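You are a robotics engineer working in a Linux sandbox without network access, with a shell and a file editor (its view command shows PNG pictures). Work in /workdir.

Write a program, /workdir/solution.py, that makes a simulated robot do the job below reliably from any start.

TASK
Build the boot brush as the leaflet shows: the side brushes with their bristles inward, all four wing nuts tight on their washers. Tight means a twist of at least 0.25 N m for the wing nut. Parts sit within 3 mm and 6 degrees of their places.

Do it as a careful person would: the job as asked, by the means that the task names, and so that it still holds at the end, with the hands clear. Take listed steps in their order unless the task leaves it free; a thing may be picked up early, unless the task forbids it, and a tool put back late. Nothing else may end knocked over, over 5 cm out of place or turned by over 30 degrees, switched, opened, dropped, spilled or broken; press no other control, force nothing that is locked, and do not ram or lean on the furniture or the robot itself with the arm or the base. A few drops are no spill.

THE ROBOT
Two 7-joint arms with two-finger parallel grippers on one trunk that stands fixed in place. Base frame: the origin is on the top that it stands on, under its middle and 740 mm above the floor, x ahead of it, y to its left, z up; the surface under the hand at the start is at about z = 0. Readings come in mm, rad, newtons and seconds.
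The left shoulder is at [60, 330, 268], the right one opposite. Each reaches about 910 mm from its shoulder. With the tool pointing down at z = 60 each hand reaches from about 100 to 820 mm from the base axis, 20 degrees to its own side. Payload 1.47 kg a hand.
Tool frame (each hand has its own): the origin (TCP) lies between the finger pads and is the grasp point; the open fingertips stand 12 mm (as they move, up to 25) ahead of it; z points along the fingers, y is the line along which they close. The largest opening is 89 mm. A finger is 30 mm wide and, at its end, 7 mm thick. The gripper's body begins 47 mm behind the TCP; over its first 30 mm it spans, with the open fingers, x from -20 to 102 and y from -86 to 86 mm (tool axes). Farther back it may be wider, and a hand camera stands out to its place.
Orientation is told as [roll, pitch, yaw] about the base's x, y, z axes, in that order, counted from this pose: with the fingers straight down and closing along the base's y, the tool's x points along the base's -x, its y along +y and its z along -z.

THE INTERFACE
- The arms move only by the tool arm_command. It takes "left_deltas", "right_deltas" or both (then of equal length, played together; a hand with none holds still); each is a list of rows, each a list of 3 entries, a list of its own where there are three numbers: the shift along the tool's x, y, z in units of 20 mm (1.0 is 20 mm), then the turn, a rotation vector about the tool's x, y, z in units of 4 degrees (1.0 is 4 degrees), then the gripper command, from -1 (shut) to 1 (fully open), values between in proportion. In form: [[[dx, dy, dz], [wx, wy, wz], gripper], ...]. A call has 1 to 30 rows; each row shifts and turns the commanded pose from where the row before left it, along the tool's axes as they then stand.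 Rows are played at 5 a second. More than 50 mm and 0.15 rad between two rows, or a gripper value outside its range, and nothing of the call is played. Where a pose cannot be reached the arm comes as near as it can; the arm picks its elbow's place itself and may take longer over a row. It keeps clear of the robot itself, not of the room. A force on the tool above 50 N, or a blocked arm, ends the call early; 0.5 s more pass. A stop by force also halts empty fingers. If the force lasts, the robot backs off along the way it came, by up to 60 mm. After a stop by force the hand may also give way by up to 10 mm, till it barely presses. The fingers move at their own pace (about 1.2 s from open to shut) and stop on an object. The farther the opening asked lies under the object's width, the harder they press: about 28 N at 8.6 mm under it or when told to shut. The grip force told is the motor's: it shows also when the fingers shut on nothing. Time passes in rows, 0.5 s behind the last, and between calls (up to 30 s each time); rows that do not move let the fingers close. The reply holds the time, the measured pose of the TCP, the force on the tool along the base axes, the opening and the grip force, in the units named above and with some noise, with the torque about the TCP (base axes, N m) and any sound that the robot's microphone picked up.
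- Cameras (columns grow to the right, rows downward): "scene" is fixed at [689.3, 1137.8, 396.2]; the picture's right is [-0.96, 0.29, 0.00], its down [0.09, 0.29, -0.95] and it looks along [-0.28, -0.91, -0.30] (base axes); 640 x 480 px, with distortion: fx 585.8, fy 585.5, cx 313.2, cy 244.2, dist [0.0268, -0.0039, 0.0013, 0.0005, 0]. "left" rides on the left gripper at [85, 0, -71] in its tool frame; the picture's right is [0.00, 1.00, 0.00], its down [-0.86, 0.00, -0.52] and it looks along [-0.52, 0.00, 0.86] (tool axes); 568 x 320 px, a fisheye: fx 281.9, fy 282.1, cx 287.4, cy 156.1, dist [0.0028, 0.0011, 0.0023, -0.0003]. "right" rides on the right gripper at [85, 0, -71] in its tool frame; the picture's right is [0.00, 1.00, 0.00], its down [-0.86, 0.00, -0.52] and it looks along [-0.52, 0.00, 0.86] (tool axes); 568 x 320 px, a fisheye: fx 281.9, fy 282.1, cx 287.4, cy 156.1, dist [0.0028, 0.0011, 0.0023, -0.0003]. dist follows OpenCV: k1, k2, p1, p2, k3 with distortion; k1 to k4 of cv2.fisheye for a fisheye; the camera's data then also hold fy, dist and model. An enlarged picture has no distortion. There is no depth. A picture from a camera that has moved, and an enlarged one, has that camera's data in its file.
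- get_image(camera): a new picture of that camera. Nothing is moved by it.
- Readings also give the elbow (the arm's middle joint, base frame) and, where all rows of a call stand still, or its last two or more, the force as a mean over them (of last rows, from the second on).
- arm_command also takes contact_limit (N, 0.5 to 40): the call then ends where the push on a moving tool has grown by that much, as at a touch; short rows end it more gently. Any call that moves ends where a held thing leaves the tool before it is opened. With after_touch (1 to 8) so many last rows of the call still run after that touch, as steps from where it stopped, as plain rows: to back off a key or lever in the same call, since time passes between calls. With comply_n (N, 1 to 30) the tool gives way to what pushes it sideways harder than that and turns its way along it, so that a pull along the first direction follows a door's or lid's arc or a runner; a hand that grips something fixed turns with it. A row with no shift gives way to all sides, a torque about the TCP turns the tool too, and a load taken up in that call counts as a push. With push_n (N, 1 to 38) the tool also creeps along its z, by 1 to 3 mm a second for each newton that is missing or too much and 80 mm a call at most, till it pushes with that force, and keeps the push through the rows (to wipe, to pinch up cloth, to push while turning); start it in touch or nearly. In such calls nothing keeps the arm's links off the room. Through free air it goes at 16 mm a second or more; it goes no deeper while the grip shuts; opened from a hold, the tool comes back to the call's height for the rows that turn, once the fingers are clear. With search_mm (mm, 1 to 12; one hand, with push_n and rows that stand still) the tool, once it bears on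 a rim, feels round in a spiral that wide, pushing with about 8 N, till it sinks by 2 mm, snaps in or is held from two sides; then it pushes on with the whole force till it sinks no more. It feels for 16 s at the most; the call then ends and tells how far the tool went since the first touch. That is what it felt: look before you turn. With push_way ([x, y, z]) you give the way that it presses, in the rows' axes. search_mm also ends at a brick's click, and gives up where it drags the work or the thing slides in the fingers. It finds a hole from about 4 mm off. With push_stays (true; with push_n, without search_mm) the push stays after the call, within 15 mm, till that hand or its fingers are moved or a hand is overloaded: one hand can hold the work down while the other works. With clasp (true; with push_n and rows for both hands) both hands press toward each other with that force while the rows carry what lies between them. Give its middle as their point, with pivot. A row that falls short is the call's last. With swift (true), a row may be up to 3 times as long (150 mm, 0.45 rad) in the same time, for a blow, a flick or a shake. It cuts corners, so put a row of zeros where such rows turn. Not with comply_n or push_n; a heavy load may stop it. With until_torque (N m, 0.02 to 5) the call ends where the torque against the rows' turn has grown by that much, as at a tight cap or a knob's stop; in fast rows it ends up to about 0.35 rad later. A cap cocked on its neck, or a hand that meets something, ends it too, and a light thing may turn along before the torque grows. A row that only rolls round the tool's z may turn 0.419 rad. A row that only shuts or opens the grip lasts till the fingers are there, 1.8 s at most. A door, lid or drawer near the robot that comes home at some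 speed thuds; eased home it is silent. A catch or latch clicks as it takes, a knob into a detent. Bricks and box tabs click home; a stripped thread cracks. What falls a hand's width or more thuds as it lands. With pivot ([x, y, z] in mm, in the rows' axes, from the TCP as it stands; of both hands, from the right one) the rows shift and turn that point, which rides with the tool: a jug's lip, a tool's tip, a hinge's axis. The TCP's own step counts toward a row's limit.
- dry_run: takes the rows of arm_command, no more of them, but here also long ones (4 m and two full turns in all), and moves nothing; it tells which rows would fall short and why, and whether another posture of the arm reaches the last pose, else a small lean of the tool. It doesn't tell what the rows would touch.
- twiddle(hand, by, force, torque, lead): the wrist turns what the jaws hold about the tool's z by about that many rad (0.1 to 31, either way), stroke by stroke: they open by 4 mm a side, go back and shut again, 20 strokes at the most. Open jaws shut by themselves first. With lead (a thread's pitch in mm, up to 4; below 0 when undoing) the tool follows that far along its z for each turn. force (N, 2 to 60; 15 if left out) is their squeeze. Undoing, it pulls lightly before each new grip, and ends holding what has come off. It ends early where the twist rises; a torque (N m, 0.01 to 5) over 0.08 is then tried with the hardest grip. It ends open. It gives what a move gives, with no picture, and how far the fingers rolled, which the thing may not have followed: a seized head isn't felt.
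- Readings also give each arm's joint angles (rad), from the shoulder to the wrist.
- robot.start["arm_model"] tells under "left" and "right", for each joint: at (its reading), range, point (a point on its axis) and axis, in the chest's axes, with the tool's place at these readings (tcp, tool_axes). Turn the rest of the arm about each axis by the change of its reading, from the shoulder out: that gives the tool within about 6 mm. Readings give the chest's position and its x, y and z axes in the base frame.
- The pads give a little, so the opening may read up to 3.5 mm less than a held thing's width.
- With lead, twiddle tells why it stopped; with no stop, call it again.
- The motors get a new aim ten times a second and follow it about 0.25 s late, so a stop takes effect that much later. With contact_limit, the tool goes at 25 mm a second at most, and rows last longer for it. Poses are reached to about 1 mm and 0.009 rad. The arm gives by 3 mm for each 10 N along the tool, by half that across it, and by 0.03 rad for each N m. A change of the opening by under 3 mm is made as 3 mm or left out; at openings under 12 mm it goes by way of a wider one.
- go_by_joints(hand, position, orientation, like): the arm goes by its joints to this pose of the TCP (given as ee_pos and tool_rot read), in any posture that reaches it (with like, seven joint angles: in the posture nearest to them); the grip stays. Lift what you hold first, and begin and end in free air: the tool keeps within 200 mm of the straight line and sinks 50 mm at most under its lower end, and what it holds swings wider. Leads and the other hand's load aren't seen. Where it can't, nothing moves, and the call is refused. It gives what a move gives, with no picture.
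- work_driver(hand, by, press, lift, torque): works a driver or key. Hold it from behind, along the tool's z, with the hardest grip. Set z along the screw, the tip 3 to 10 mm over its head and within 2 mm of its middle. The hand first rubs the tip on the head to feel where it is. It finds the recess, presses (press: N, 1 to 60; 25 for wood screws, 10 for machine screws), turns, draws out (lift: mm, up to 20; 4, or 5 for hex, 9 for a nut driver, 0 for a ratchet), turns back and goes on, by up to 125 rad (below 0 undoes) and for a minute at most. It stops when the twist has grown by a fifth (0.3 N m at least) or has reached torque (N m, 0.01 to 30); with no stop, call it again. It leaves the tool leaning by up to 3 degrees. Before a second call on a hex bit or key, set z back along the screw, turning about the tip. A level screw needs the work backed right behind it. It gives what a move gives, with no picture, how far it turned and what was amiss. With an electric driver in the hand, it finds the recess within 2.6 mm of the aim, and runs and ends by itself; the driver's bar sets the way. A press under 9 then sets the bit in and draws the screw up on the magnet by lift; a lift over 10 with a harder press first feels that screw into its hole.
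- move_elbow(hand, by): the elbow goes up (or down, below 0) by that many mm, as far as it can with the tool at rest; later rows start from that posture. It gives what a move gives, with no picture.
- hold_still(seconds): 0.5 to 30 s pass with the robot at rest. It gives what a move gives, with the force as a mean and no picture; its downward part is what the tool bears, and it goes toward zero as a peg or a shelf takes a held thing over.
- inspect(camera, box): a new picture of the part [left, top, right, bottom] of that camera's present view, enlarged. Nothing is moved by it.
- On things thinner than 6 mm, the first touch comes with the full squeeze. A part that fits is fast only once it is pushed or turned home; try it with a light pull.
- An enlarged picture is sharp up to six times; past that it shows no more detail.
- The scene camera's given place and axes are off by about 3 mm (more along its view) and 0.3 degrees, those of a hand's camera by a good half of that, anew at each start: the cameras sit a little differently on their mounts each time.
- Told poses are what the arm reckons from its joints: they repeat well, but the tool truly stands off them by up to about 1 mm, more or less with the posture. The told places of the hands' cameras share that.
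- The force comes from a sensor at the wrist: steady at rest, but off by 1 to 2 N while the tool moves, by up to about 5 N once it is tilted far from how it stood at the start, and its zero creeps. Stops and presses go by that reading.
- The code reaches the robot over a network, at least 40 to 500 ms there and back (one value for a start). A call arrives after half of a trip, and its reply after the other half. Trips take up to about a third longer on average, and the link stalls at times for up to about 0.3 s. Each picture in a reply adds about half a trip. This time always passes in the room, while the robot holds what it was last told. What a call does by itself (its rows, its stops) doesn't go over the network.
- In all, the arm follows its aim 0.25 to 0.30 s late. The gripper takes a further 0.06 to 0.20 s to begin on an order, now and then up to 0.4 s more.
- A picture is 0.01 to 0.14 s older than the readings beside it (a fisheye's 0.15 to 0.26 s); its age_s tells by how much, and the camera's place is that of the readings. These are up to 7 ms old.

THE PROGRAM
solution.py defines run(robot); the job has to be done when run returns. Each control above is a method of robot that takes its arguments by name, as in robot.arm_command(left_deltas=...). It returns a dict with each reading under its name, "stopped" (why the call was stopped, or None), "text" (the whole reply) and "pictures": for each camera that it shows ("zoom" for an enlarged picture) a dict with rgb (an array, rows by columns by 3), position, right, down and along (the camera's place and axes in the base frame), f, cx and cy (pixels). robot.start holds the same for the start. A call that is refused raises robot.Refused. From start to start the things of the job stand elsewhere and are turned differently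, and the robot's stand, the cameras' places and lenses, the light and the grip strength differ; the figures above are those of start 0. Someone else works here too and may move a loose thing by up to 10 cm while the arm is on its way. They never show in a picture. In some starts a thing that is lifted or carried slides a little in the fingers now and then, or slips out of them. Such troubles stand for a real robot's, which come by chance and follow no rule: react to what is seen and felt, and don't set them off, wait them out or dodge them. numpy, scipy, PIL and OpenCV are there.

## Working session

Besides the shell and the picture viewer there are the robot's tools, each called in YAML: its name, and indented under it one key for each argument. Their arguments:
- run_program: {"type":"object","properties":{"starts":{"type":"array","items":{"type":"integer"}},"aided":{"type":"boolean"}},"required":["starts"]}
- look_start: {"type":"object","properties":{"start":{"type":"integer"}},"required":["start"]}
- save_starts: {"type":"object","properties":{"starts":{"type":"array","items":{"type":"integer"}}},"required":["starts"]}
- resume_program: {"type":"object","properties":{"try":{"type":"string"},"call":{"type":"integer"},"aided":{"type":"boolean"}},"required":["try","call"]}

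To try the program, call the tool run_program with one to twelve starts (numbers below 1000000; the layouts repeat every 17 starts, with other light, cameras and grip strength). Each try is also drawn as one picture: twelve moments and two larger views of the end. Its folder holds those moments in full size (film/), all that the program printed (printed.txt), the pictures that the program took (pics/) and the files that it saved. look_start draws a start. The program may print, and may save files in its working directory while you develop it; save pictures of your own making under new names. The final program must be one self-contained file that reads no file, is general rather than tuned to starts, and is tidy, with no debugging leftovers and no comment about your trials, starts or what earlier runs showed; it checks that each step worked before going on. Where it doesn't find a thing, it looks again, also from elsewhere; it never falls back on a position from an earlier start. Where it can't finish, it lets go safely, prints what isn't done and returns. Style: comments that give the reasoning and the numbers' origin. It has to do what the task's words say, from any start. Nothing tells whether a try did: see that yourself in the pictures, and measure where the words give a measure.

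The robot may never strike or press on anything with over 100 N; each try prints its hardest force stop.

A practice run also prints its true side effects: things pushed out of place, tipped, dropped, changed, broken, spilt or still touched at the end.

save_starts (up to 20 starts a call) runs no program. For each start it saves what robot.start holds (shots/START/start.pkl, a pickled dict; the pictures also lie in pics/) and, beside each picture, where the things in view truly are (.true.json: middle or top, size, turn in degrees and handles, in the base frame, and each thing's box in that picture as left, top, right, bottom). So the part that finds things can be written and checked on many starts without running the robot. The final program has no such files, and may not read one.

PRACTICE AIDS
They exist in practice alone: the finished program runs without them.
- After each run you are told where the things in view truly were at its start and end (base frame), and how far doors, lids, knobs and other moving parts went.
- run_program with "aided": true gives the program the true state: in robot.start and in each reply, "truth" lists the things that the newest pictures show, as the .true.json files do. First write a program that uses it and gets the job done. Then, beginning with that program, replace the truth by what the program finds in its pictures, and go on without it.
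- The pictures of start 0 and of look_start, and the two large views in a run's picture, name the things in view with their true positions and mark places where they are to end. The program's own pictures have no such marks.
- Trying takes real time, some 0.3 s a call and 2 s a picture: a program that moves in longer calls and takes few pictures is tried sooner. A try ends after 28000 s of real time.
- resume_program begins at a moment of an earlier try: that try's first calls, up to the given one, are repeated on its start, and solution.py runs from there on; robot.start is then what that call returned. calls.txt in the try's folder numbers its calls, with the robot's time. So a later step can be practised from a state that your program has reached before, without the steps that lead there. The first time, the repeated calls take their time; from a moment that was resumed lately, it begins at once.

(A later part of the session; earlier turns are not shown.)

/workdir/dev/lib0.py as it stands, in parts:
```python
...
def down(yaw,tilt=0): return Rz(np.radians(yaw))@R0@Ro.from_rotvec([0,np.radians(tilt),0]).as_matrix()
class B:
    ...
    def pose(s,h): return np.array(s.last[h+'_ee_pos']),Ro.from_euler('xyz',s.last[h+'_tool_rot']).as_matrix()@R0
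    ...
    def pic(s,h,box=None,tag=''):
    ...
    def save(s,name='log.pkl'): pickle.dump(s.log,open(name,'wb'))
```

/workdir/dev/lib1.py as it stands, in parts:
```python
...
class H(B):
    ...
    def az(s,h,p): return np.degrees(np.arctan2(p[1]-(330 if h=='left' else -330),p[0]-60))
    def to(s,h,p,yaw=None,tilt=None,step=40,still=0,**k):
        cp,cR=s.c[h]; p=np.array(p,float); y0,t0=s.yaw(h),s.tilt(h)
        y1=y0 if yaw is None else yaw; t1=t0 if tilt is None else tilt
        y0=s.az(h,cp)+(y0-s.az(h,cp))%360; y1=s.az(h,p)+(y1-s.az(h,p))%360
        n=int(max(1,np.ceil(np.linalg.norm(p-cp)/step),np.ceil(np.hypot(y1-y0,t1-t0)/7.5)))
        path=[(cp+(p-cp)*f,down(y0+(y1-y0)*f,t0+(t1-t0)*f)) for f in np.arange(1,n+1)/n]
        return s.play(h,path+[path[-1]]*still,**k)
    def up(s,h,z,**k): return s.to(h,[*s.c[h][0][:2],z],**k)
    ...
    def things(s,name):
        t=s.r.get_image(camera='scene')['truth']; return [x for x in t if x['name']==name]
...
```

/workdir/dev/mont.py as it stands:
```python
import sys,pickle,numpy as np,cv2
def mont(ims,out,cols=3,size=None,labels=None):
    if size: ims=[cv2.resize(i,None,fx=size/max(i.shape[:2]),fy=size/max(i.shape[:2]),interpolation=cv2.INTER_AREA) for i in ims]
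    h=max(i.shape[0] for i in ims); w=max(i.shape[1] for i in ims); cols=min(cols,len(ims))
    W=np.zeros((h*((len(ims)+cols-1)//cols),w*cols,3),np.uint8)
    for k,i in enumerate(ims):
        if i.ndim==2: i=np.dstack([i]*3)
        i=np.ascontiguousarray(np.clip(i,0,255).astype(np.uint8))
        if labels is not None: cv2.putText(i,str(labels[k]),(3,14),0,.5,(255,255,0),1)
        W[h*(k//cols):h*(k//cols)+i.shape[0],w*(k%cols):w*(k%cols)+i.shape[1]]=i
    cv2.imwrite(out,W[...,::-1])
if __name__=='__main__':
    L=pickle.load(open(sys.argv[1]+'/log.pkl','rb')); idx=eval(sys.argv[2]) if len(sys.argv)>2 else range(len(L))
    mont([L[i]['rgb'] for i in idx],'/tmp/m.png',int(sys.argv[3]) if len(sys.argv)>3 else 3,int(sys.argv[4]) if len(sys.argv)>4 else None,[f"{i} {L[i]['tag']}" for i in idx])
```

View /tmp/m2.png

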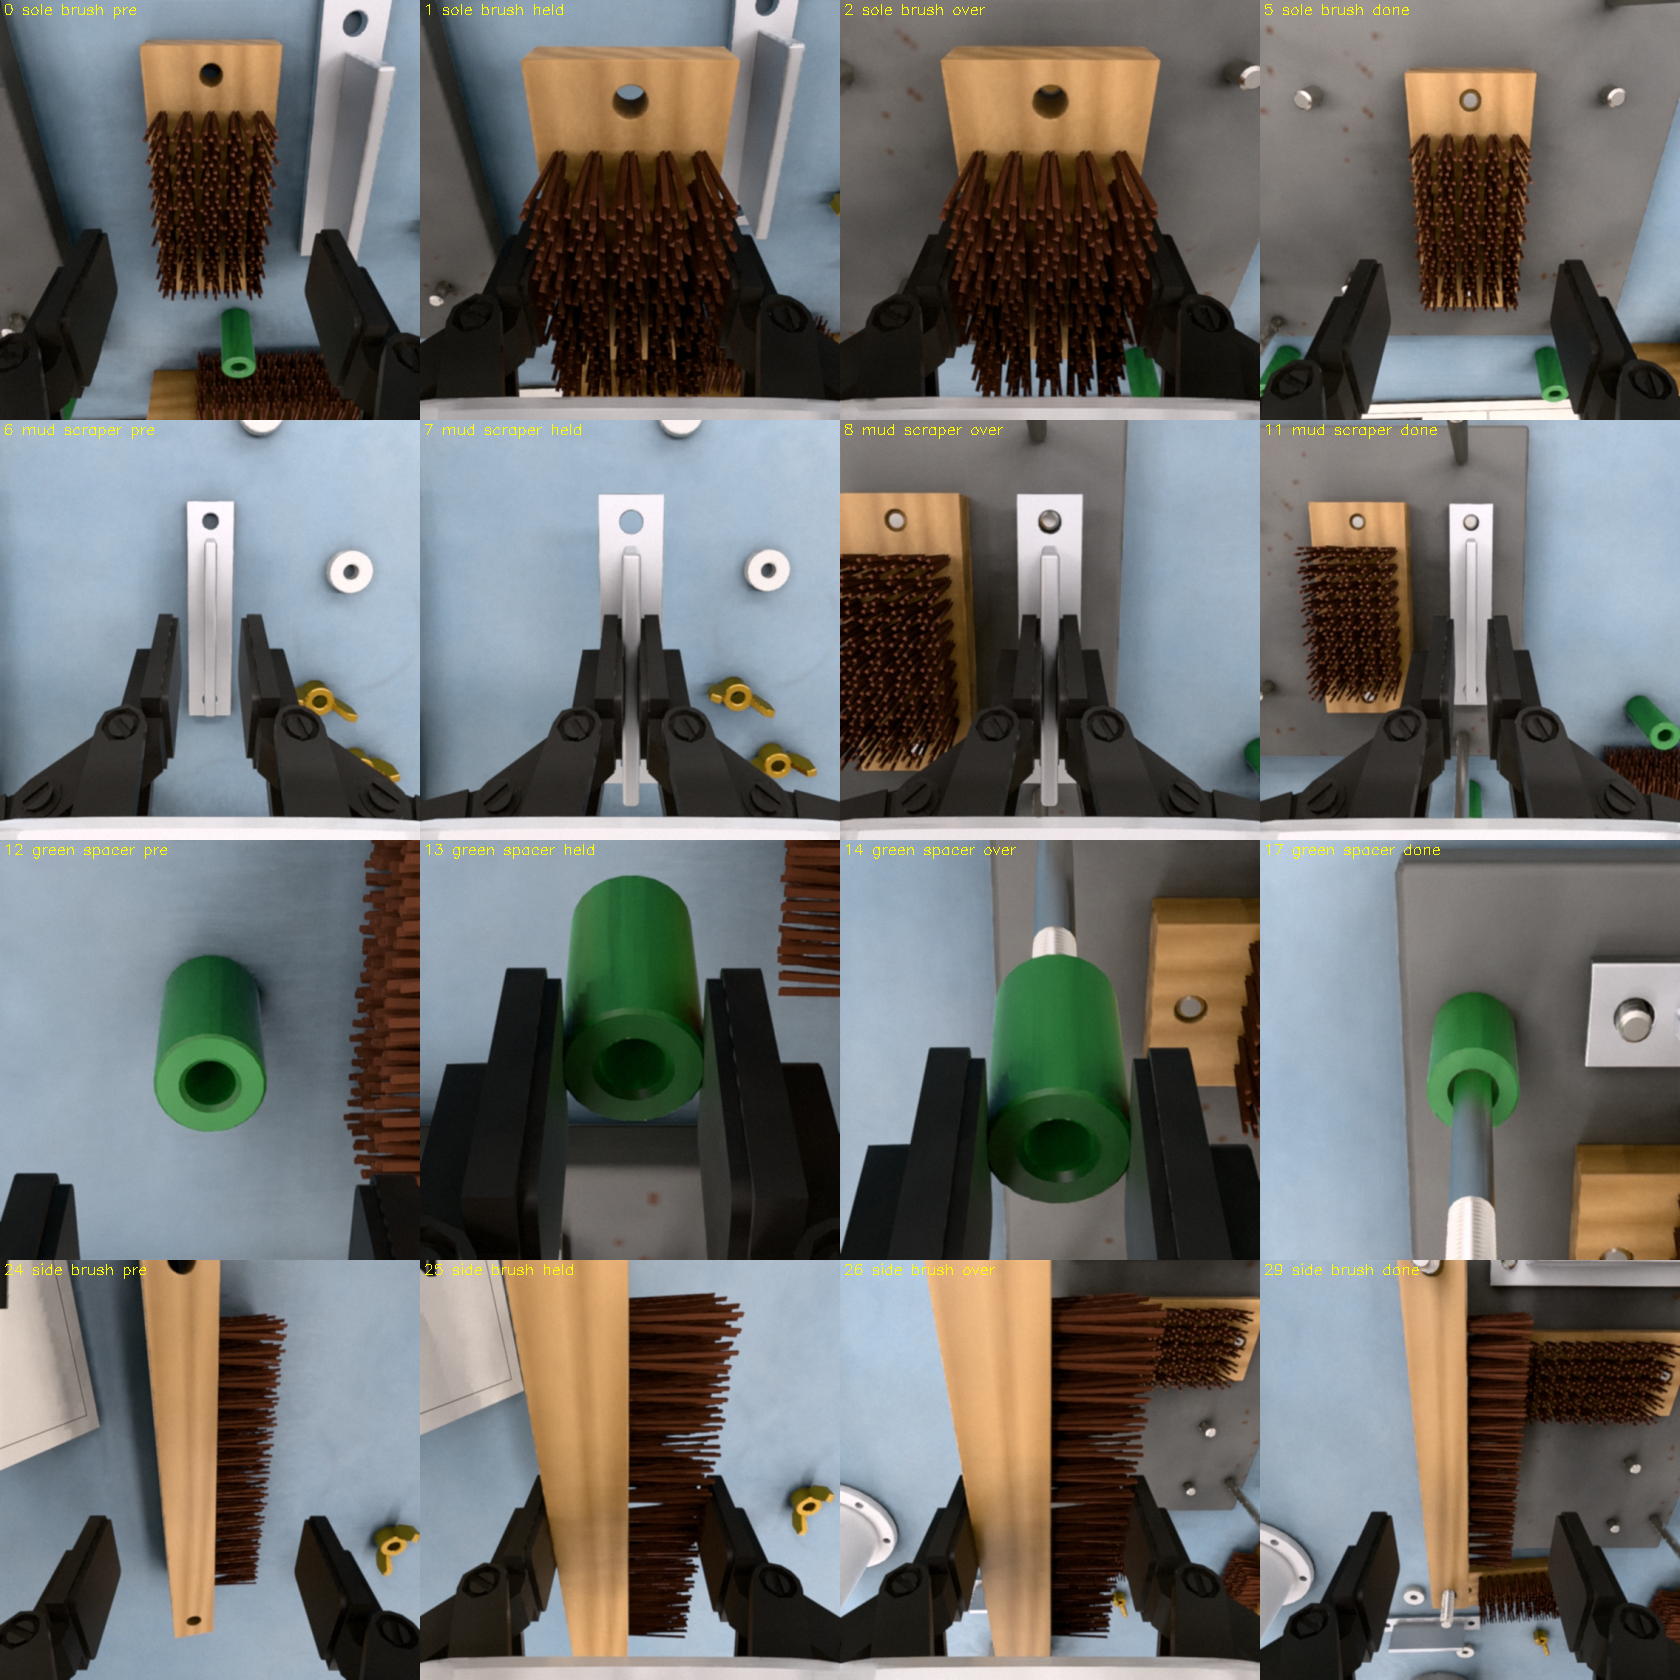

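View /tmp/m3.png

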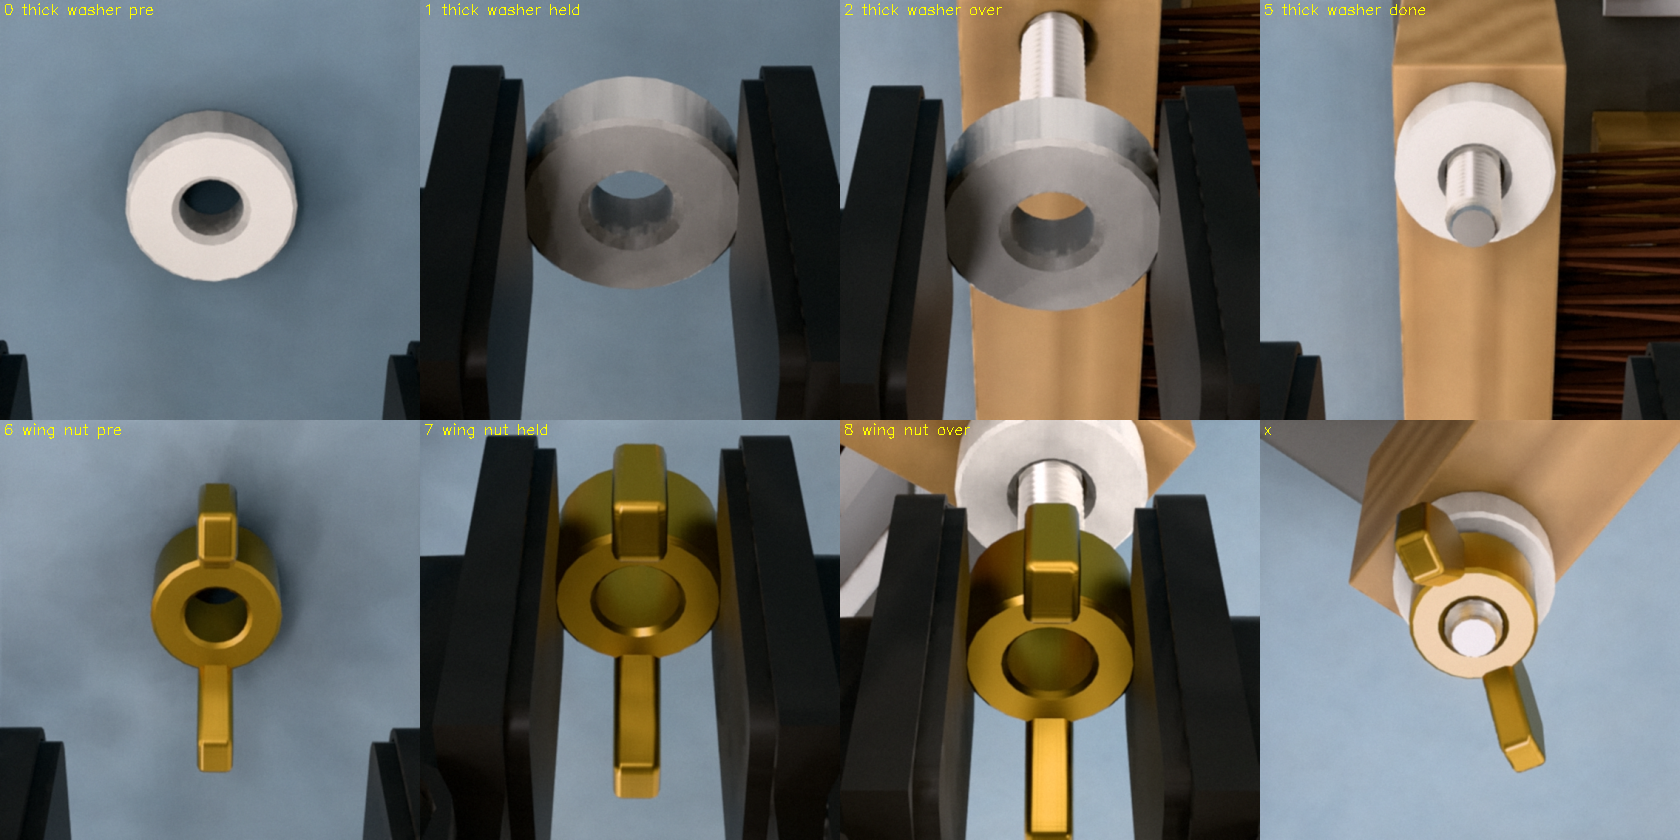

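```bash
cd /workdir; cat > /tmp/e.py <<'E'
def run(robot):
    b=H(robot)
    tr=[t for t in b.things('boot brush base')][0]
    c=np.array(tr['centre'][:2]); a=np.radians(tr['yaw']+180); U=np.array([np.cos(a),np.sin(a)]); V=np.array([-U[1],U[0]])
    b.pic('scene',None,'scene')
    for h in('left','right'): b.up(h,370)
    def park(h): b.to(h,[300,-300,370] if h=='right' else [380,560,370],b.az(h,[300,-300] if h=='right' else [380,560])+180,0)
    def view(h,at,z,psi,tilt,tag,raw=False):
        # camera looks at table point `at` from height z
        at=np.array([*at,0.]); p=at.copy()
        for _ in range(4):
            yaw=b.az(h,p)+psi; R=down(yaw,tilt); al=R@[-.516,0,.8566]
            p=at+al*z/al[2]-R@[85,0,-71]
        b.to(h,p,yaw,tilt,still=2)
        e=np.linalg.norm(b.pose(h)[0]-p)
        print(tag,h,p.round(),'err %.1f'%e,b.last[h+'_elbow'],b.last['time_s'])
        if raw: b.pic(h,None,tag+' raw')
        b.pic(h,[127,0,447,320],tag)
    park('right')
    view('left',c+300*U,450,180,31,'s',True)
    view('left',c+150*U,450,180,31,'s',True)
    view('left',c,450,180,31,'s',True)
    view('left',c,380,90,31,'c')
    view('left',c,300,40,0,'c')
    view('left',c,380,270,31,'c')
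    view('left',c,300,200,0,'c')
    b.up('left',370); park('left')
    view('right',c-330*U,450,180,31,'s',True)
    view('right',c-170*U,450,180,31,'s',True)
    view('right',c,450,180,31,'s',True)
    view('right',c,380,100,31,'c')
    view('right',c,300,40,0,'c')
    view('right',c,380,260,31,'c')
    view('right',c,300,320,0,'c')
    b.save()
    r=robot.dry_run(right_deltas=[[[0,0,1],[0,0,0],1],[[20,0,0],[0,0,0],1],[[-60,0,0],[0,0,0],1]]); print(r)
E
cat dev/lib0.py dev/lib1.py /tmp/e.py > solution.py
```

```text
(no output)
```

run_program:
  starts: [0,1]
  aided: true

```text
start 0: the program ran to its end; ended at 69 s after 44 calls; force stops 0; side effects: none; picture: runs/014_start0/film.png
truly, at the start (base frame, mm): boot brush base middle [407.0, 230.0, 66.0], turned -135.0 degrees; sole brush middle [540.0, 398.0, 22.0], turned -136.0 degrees; mud scraper middle [571.0, 452.0, 20.0], turned -132.0 degrees; side brush middle [701.0, 326.0, 25.0], turned 46.0 degrees; sole brush middle [249.0, 109.0, 22.0], turned -129.0 degrees; mud scraper middle [117.0, 125.0, 20.0], turned -133.0 degrees; side brush middle [317.0, -91.0, 25.0], turned 41.0 degrees; green spacer middle [587.0, 189.0, 18.0], turned -129.0 degrees; thick washer middle [506.0, 547.0, 4.0], turned -132.0 degrees; green spacer middle [626.0, 331.0, 18.0], turned -157.0 degrees; thick washer middle [606.0, 528.0, 4.0], turned -127.0 degrees; green spacer middle [435.0, 40.0, 18.0], turned -122.0 degrees; thick washer middle [107.0, 50.0, 4.0], turned -125.0 degrees; green spacer middle [281.0, -5.0, 18.0], turned -111.0 degrees; thick washer middle [145.0, 172.0, 4.0], turned -157.0 degrees; wing nut middle [708.0, 455.0, 11.0], turned -122.0 degrees
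truly, at the end (base frame, mm): boot brush base middle [407.0, 230.0, 66.0], turned -135.0 degrees; sole brush middle [540.0, 398.0, 22.0], turned -136.0 degrees; mud scraper middle [571.0, 452.0, 20.0], turned -132.0 degrees; side brush middle [701.0, 326.0, 25.0], turned 46.0 degrees; sole brush middle [249.0, 109.0, 22.0], turned -129.0 degrees; mud scraper middle [117.0, 125.0, 20.0], turned -133.0 degrees; side brush middle [317.0, -91.0, 25.0], turned 41.0 degrees; green spacer middle [587.0, 189.0, 18.0], turned -129.0 degrees; thick washer middle [506.0, 547.0, 4.0], turned -132.0 degrees; green spacer middle [626.0, 331.0, 18.0], turned -157.0 degrees; thick washer middle [606.0, 528.0, 4.0], turned -127.0 degrees; green spacer middle [435.0, 40.0, 18.0], turned -122.0 degrees; thick washer middle [107.0, 50.0, 4.0], turned -125.0 degrees; green spacer middle [281.0, -5.0, 18.0], turned -111.0 degrees; thick washer middle [145.0, 172.0, 4.0], turned -157.0 degrees; wing nut middle [708.0, 455.0, 11.0], turned -122.0 degrees
he robot's body; short by 106.0 mm and 0.0 rad; no clear posture reaches the last pose from here)", 'right hand would fall short': "row 2, 3 (row 2: the arm would meet the robot's body; short by 106.0 mm and 0.0 rad; no clear posture reaches the last pose from here)", 'truth': [{'name': 'boot brush base', 'centre': [407.0, 230.0, 66.0], 'size': [270.0, 220.0, 131.0], 'yaw': -135.0, 'tilt': 0, 'foot_top_z': [0.0, 131.0]}, {'name': 'sole brush', 'centre': [540.0, 398.0, 22.0], 'size': [54.0, 130.0, 43.0], 'yaw': -136.0, 'tilt': 0, 'foot_top_z': [0.0, 43.0]}, {'name': 'mud scraper', 'centre': [571.0, 452.0, 20.0], 'size': [26.0, 130.0, 40.0], 'yaw': -132.0, 'tilt': 0, 'foot_top_z': [0.0, 40.0]}, {'name': 'side brush', 'centre': [701.0, 326.0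, 25.0], 'size': [220.0, 55.0, 50.0], 'yaw': 46.0, 'tilt': 0, 'foot_top_z': [0.0, 50.0]}, {'name': 'sole brush', 'centre': [249.0, 109.0, 22.0], 'size': [54.0, 130.0, 43.0], 'yaw': -129.0, 'tilt': 0, 'foot_top_z': [0.0, 43.0]}, {'name': 'mud scraper', 'centre': [117.0, 125.0, 20.0], 'size': [26.0, 130.0, 40.0], 'yaw': -133.0, 'tilt': 0, 'foot_top_z': [0.0, 40.0]}, {'name': 'side brush', 'centre': [317.0, -91.0, 25.0], 'size': [220.0, 55.0, 50.0], 'yaw': 41.0, 'tilt': 0, 'foot_top_z': [0.0, 50.0]}, {'name': 'green spacer', 'centre': [587.0, 189.0, 18.0], 'size': [20.0, 19.0, 36.0], 'yaw': -129.0, 'tilt': 0, 'foot_top_z': [0.0, 36.0]}, {'name': 'thick washer', 'centre': [506.0, 547.0, 4.0], 'size': [24.0, 23.0, 8.0], 'yaw': -132.0, 'tilt': 0, 'foot_top_z': [0.0, 8.0]}, {'name': 'green spacer', 'centre': [626.0, 331.0, 18.0], 'size': [20.0, 19.0, 36.0], 'yaw': -157.0, 'tilt': 0, 'foot_top_z': [0.0, 36.0]}, {'name': 'thick washer', 'centre': [606.0, 528.0, 4.0], 'size': [24.0, 23.0, 8.0], 'yaw': -127.0, 'tilt': 0, 'foot_top_z': [0.0, 8.0]}, {'name': 'green spacer', 'centre': [435.0, 40.0, 18.0], 'size': [20.0, 19.0, 36.0], 'yaw': -122.0, 'tilt': 0, 'foot_top_z': [0.0, 36.0]}, {'name': 'thick washer', 'centre': [107.0, 50.0, 4.0], 'size': [24.0, 23.0, 8.0], 'yaw': -125.0, 'tilt': 0, 'foot_top_z': [0.0, 8.0]}, {'name': 'green spacer', 'centre': [281.0, -5.0, 18.0], 'size': [20.0, 19.0, 36.0], 'yaw': -111.0, 'tilt': 0, 'foot_top_z': [0.0, 36.0]}, {'name': 'thick washer', 'centre': [145.0, 172.0, 4.0], 'size': [24.0, 23.0, 8.0], 'yaw': -157.0, 'tilt': 0, 'foot_top_z': [0.0, 8.0]}, {'name': 'wing nut', 'centre': [708.0, 455.0, 11.0], 'size': [40.0, 18.0, 22.0], 'yaw': -122.0, 'tilt': 0, 'foot_top_z': [0.0, 22.0]}], 'pictures': {}}

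start 1: the program ran to its end; ended at 66 s after 44 calls; force stops 0; side effects: none; picture: runs/014_start1/film.png
truly, at the start (base frame, mm): boot brush base middle [407.0, 230.0, 66.0], turned -135.0 degrees; sole brush middle [471.0, 441.0, 22.0], turned -131.0 degrees; mud scraper middle [558.0, 473.0, 20.0], turned -133.0 degrees; side brush middle [706.0, 322.0, 25.0], turned 51.0 degrees; sole brush middle [247.0, 106.0, 22.0], turned -131.0 degrees; mud scraper middle [189.0, 68.0, 20.0], turned -139.0 degrees; side brush middle [303.0, -79.0, 25.0], turned 48.0 degrees; green spacer middle [606.0, 211.0, 18.0], turned -127.0 degrees; thick washer middle [589.0, 574.0, 4.0], turned -113.0 degrees; green spacer middle [533.0, 343.0, 18.0], turned -123.0 degrees; thick washer middle [609.0, 502.0, 4.0], turned -117.0 degrees; green spacer middle [313.0, 34.0, 18.0], turned -146.0 degrees; thick washer middle [99.0, 114.0, 4.0], turned -155.0 degrees; green spacer middle [248.0, -17.0, 18.0], turned -131.0 degrees; thick washer middle [130.0, 58.0, 4.0], turned -146.0 degrees; wing nut middle [685.0, 491.0, 11.0], turned -153.0 degrees
truly, at the end (base frame, mm): boot brush base middle [407.0, 230.0, 66.0], turned -135.0 degrees; sole brush middle [471.0, 441.0, 22.0], turned -131.0 degrees; mud scraper middle [558.0, 473.0, 20.0], turned -133.0 degrees; side brush middle [706.0, 322.0, 25.0], turned 51.0 degrees; sole brush middle [247.0, 106.0, 22.0], turned -131.0 degrees; mud scraper middle [189.0, 68.0, 20.0], turned -139.0 degrees; side brush middle [303.0, -79.0, 25.0], turned 48.0 degrees; green spacer middle [606.0, 211.0, 18.0], turned -127.0 degrees; thick washer middle [589.0, 574.0, 4.0], turned -113.0 degrees; green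 spacer middle [533.0, 343.0, 18.0], turned -123.0 degrees; thick washer middle [609.0, 502.0, 4.0], turned -117.0 degrees; green spacer middle [313.0, 34.0, 18.0], turned -146.0 degrees; thick washer middle [99.0, 114.0, 4.0], turned -155.0 degrees; green spacer middle [248.0, -17.0, 18.0], turned -131.0 degrees; thick washer middle [130.0, 58.0, 4.0], turned -146.0 degrees; wing nut middle [685.0, 491.0, 11.0], turned -153.0 degrees
the robot's body; short by 106.0 mm and 0.0 rad; no clear posture reaches the last pose from here)", 'right hand would fall short': "row 2, 3 (row 2: the arm would meet the robot's body; short by 106.0 mm and 0.0 rad; no clear posture reaches the last pose from here)", 'truth': [{'name': 'boot brush base', 'centre': [407.0, 230.0, 66.0], 'size': [270.0, 220.0, 131.0], 'yaw': -135.0, 'tilt': 0, 'foot_top_z': [0.0, 131.0]}, {'name': 'sole brush', 'centre': [471.0, 441.0, 22.0], 'size': [54.0, 130.0, 43.0], 'yaw': -131.0, 'tilt': 0, 'foot_top_z': [0.0, 43.0]}, {'name': 'mud scraper', 'centre': [558.0, 473.0, 20.0], 'size': [26.0, 130.0, 40.0], 'yaw': -133.0, 'tilt': 0, 'foot_top_z': [0.0, 40.0]}, {'name': 'side brush', 'centre': [706.0, 322.0, 25.0], 'size': [220.0, 55.0, 50.0], 'yaw': 51.0, 'tilt': 0, 'foot_top_z': [0.0, 50.0]}, {'name': 'sole brush', 'centre': [247.0, 106.0, 22.0], 'size': [54.0, 130.0, 43.0], 'yaw': -131.0, 'tilt': 0, 'foot_top_z': [0.0, 43.0]}, {'name': 'mud scraper', 'centre': [189.0, 68.0, 20.0], 'size': [26.0, 130.0, 40.0], 'yaw': -139.0, 'tilt': 0, 'foot_top_z': [0.0, 40.0]}, {'name': 'side brush', 'centre': [303.0, -79.0, 25.0], 'size': [220.0, 55.0, 50.0], 'yaw': 48.0, 'tilt': 0, 'foot_top_z': [0.0, 50.0]}, {'name': 'green spacer', 'centre': [606.0, 211.0, 18.0], 'size': [20.0, 19.0, 36.0], 'yaw': -127.0, 'tilt': 0,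 'foot_top_z': [0.0, 36.0]}, {'name': 'thick washer', 'centre': [589.0, 574.0, 4.0], 'size': [24.0, 23.0, 8.0], 'yaw': -113.0, 'tilt': 0, 'foot_top_z': [0.0, 8.0]}, {'name': 'green spacer', 'centre': [533.0, 343.0, 18.0], 'size': [20.0, 19.0, 36.0], 'yaw': -123.0, 'tilt': 0, 'foot_top_z': [0.0, 36.0]}, {'name': 'thick washer', 'centre': [609.0, 502.0, 4.0], 'size': [24.0, 23.0, 8.0], 'yaw': -117.0, 'tilt': 0, 'foot_top_z': [0.0, 8.0]}, {'name': 'green spacer', 'centre': [313.0, 34.0, 18.0], 'size': [20.0, 19.0, 36.0], 'yaw': -146.0, 'tilt': 0, 'foot_top_z': [0.0, 36.0]}, {'name': 'thick washer', 'centre': [99.0, 114.0, 4.0], 'size': [24.0, 23.0, 8.0], 'yaw': -155.0, 'tilt': 0, 'foot_top_z': [0.0, 8.0]}, {'name': 'green spacer', 'centre': [248.0, -17.0, 18.0], 'size': [20.0, 19.0, 36.0], 'yaw': -131.0, 'tilt': 0, 'foot_top_z': [0.0, 36.0]}, {'name': 'thick washer', 'centre': [130.0, 58.0, 4.0], 'size': [24.0, 23.0, 8.0], 'yaw': -146.0, 'tilt': 0, 'foot_top_z': [0.0, 8.0]}, {'name': 'wing nut', 'centre': [685.0, 491.0, 11.0], 'size': [40.0, 18.0, 22.0], 'yaw': -153.0, 'tilt': 0, 'foot_top_z': [0.0, 22.0]}], 'pictures': {}}
```

```bash
cd /workdir; cut -c1-500 runs/014_start0/printed.txt; python3 dev/mont.py runs/014_start0 "range(1,21)" 5 390
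```

```text
s left [584. 435. 345.] err 0.4 [57.0, 320.1, 566.1] 13.9
s left [477. 336. 345.] err 0.6 [-63.0, 286.8, 535.0] 16.3
s left [373. 240. 345.] err 0.4 [-161.0, 315.9, 467.1] 18.7
c left [413. 265. 275.] err 0.5 [15.0, 395.0, 555.1] 22.7
c left [314. 207. 229.] err 1.0 [-36.9, 442.0, 526.2] 26.0
c left [394. 197. 275.] err 0.5 [-67.9, 179.1, 490.9] 34.4
c left [502. 245. 229.] err 0.9 [91.1, 309.9, 562.9] 37.6
s right [162. -37. 345.] err 0.4 [-122.1, -488.0, 443.0] 44.8
s right [270.  78. 345.] err 0.3 [-40.0, -366.1, 545.9] 47.2
s right [388. 200. 345.] err 0.6 [118.1, -270.0, 554.1] 49.8
c right [373. 242. 275.] err 0.7 [153.1, -131.9, 469.9] 53.6
c right [412. 134. 229.] err 0.9 [175.0, -217.1, 518.0] 57.1
c right [432. 205. 275.] err 1.1 [285.0, -235.1, 438.9] 65.2
c right [319. 192. 229.] err 0.5 [242.1, -227.0, 480.1] 68.7
{'stopped': None, 'text': "right hand would fall short: row 2, 3 (row 2: the arm would meet the robot's body; short by 106.0 mm and 0.0 rad; no clear posture reaches the last pose from here)", 'right hand would fall short': "row 2, 3 (row 2: the arm would meet the robot's body; short by 106.0 mm and 0.0 rad; no clear posture reaches the last pose from here)", 'truth': [{'name': 'boot brush base', 'centre': [407.0, 230.0, 66.0], 'size': [270.0, 220.0, 131.0], 'yaw': -135.0, 'tilt': 0, 'foot_top_z
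```

View /tmp/m.png

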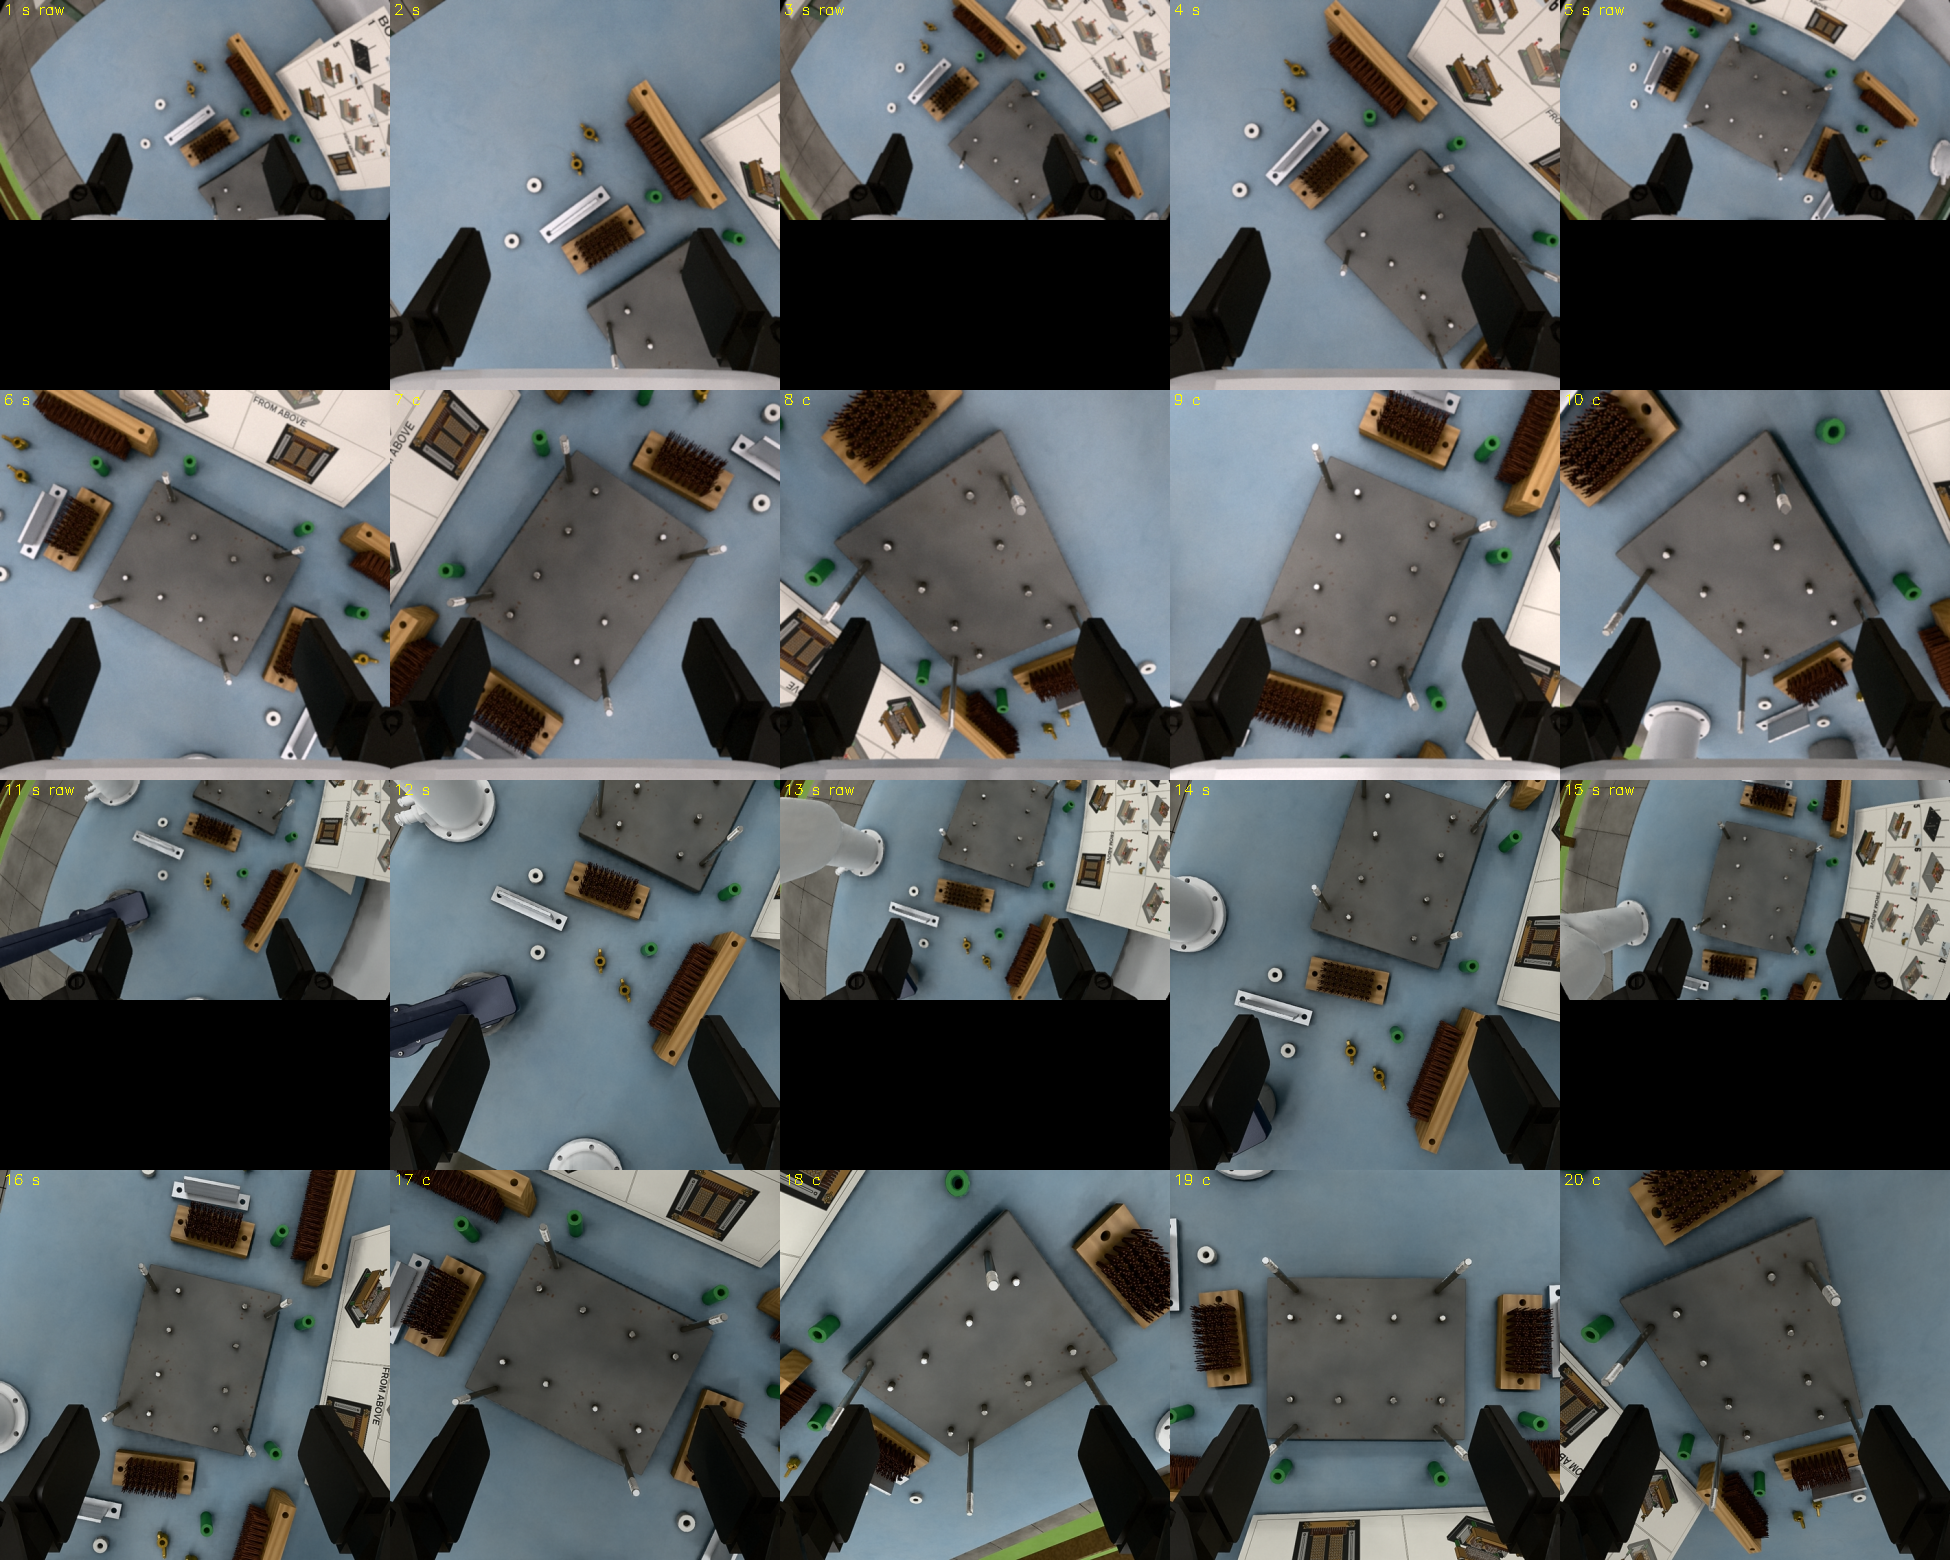

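```bash
cd /workdir; sed -i '/dry_run/d; /print(tag,h/s/.*/        if e>3: print(tag,h,p.round(),e)/' /tmp/e.py; cat dev/lib0.py dev/lib1.py /tmp/e.py > solution.py
```

```text
(no output)
```

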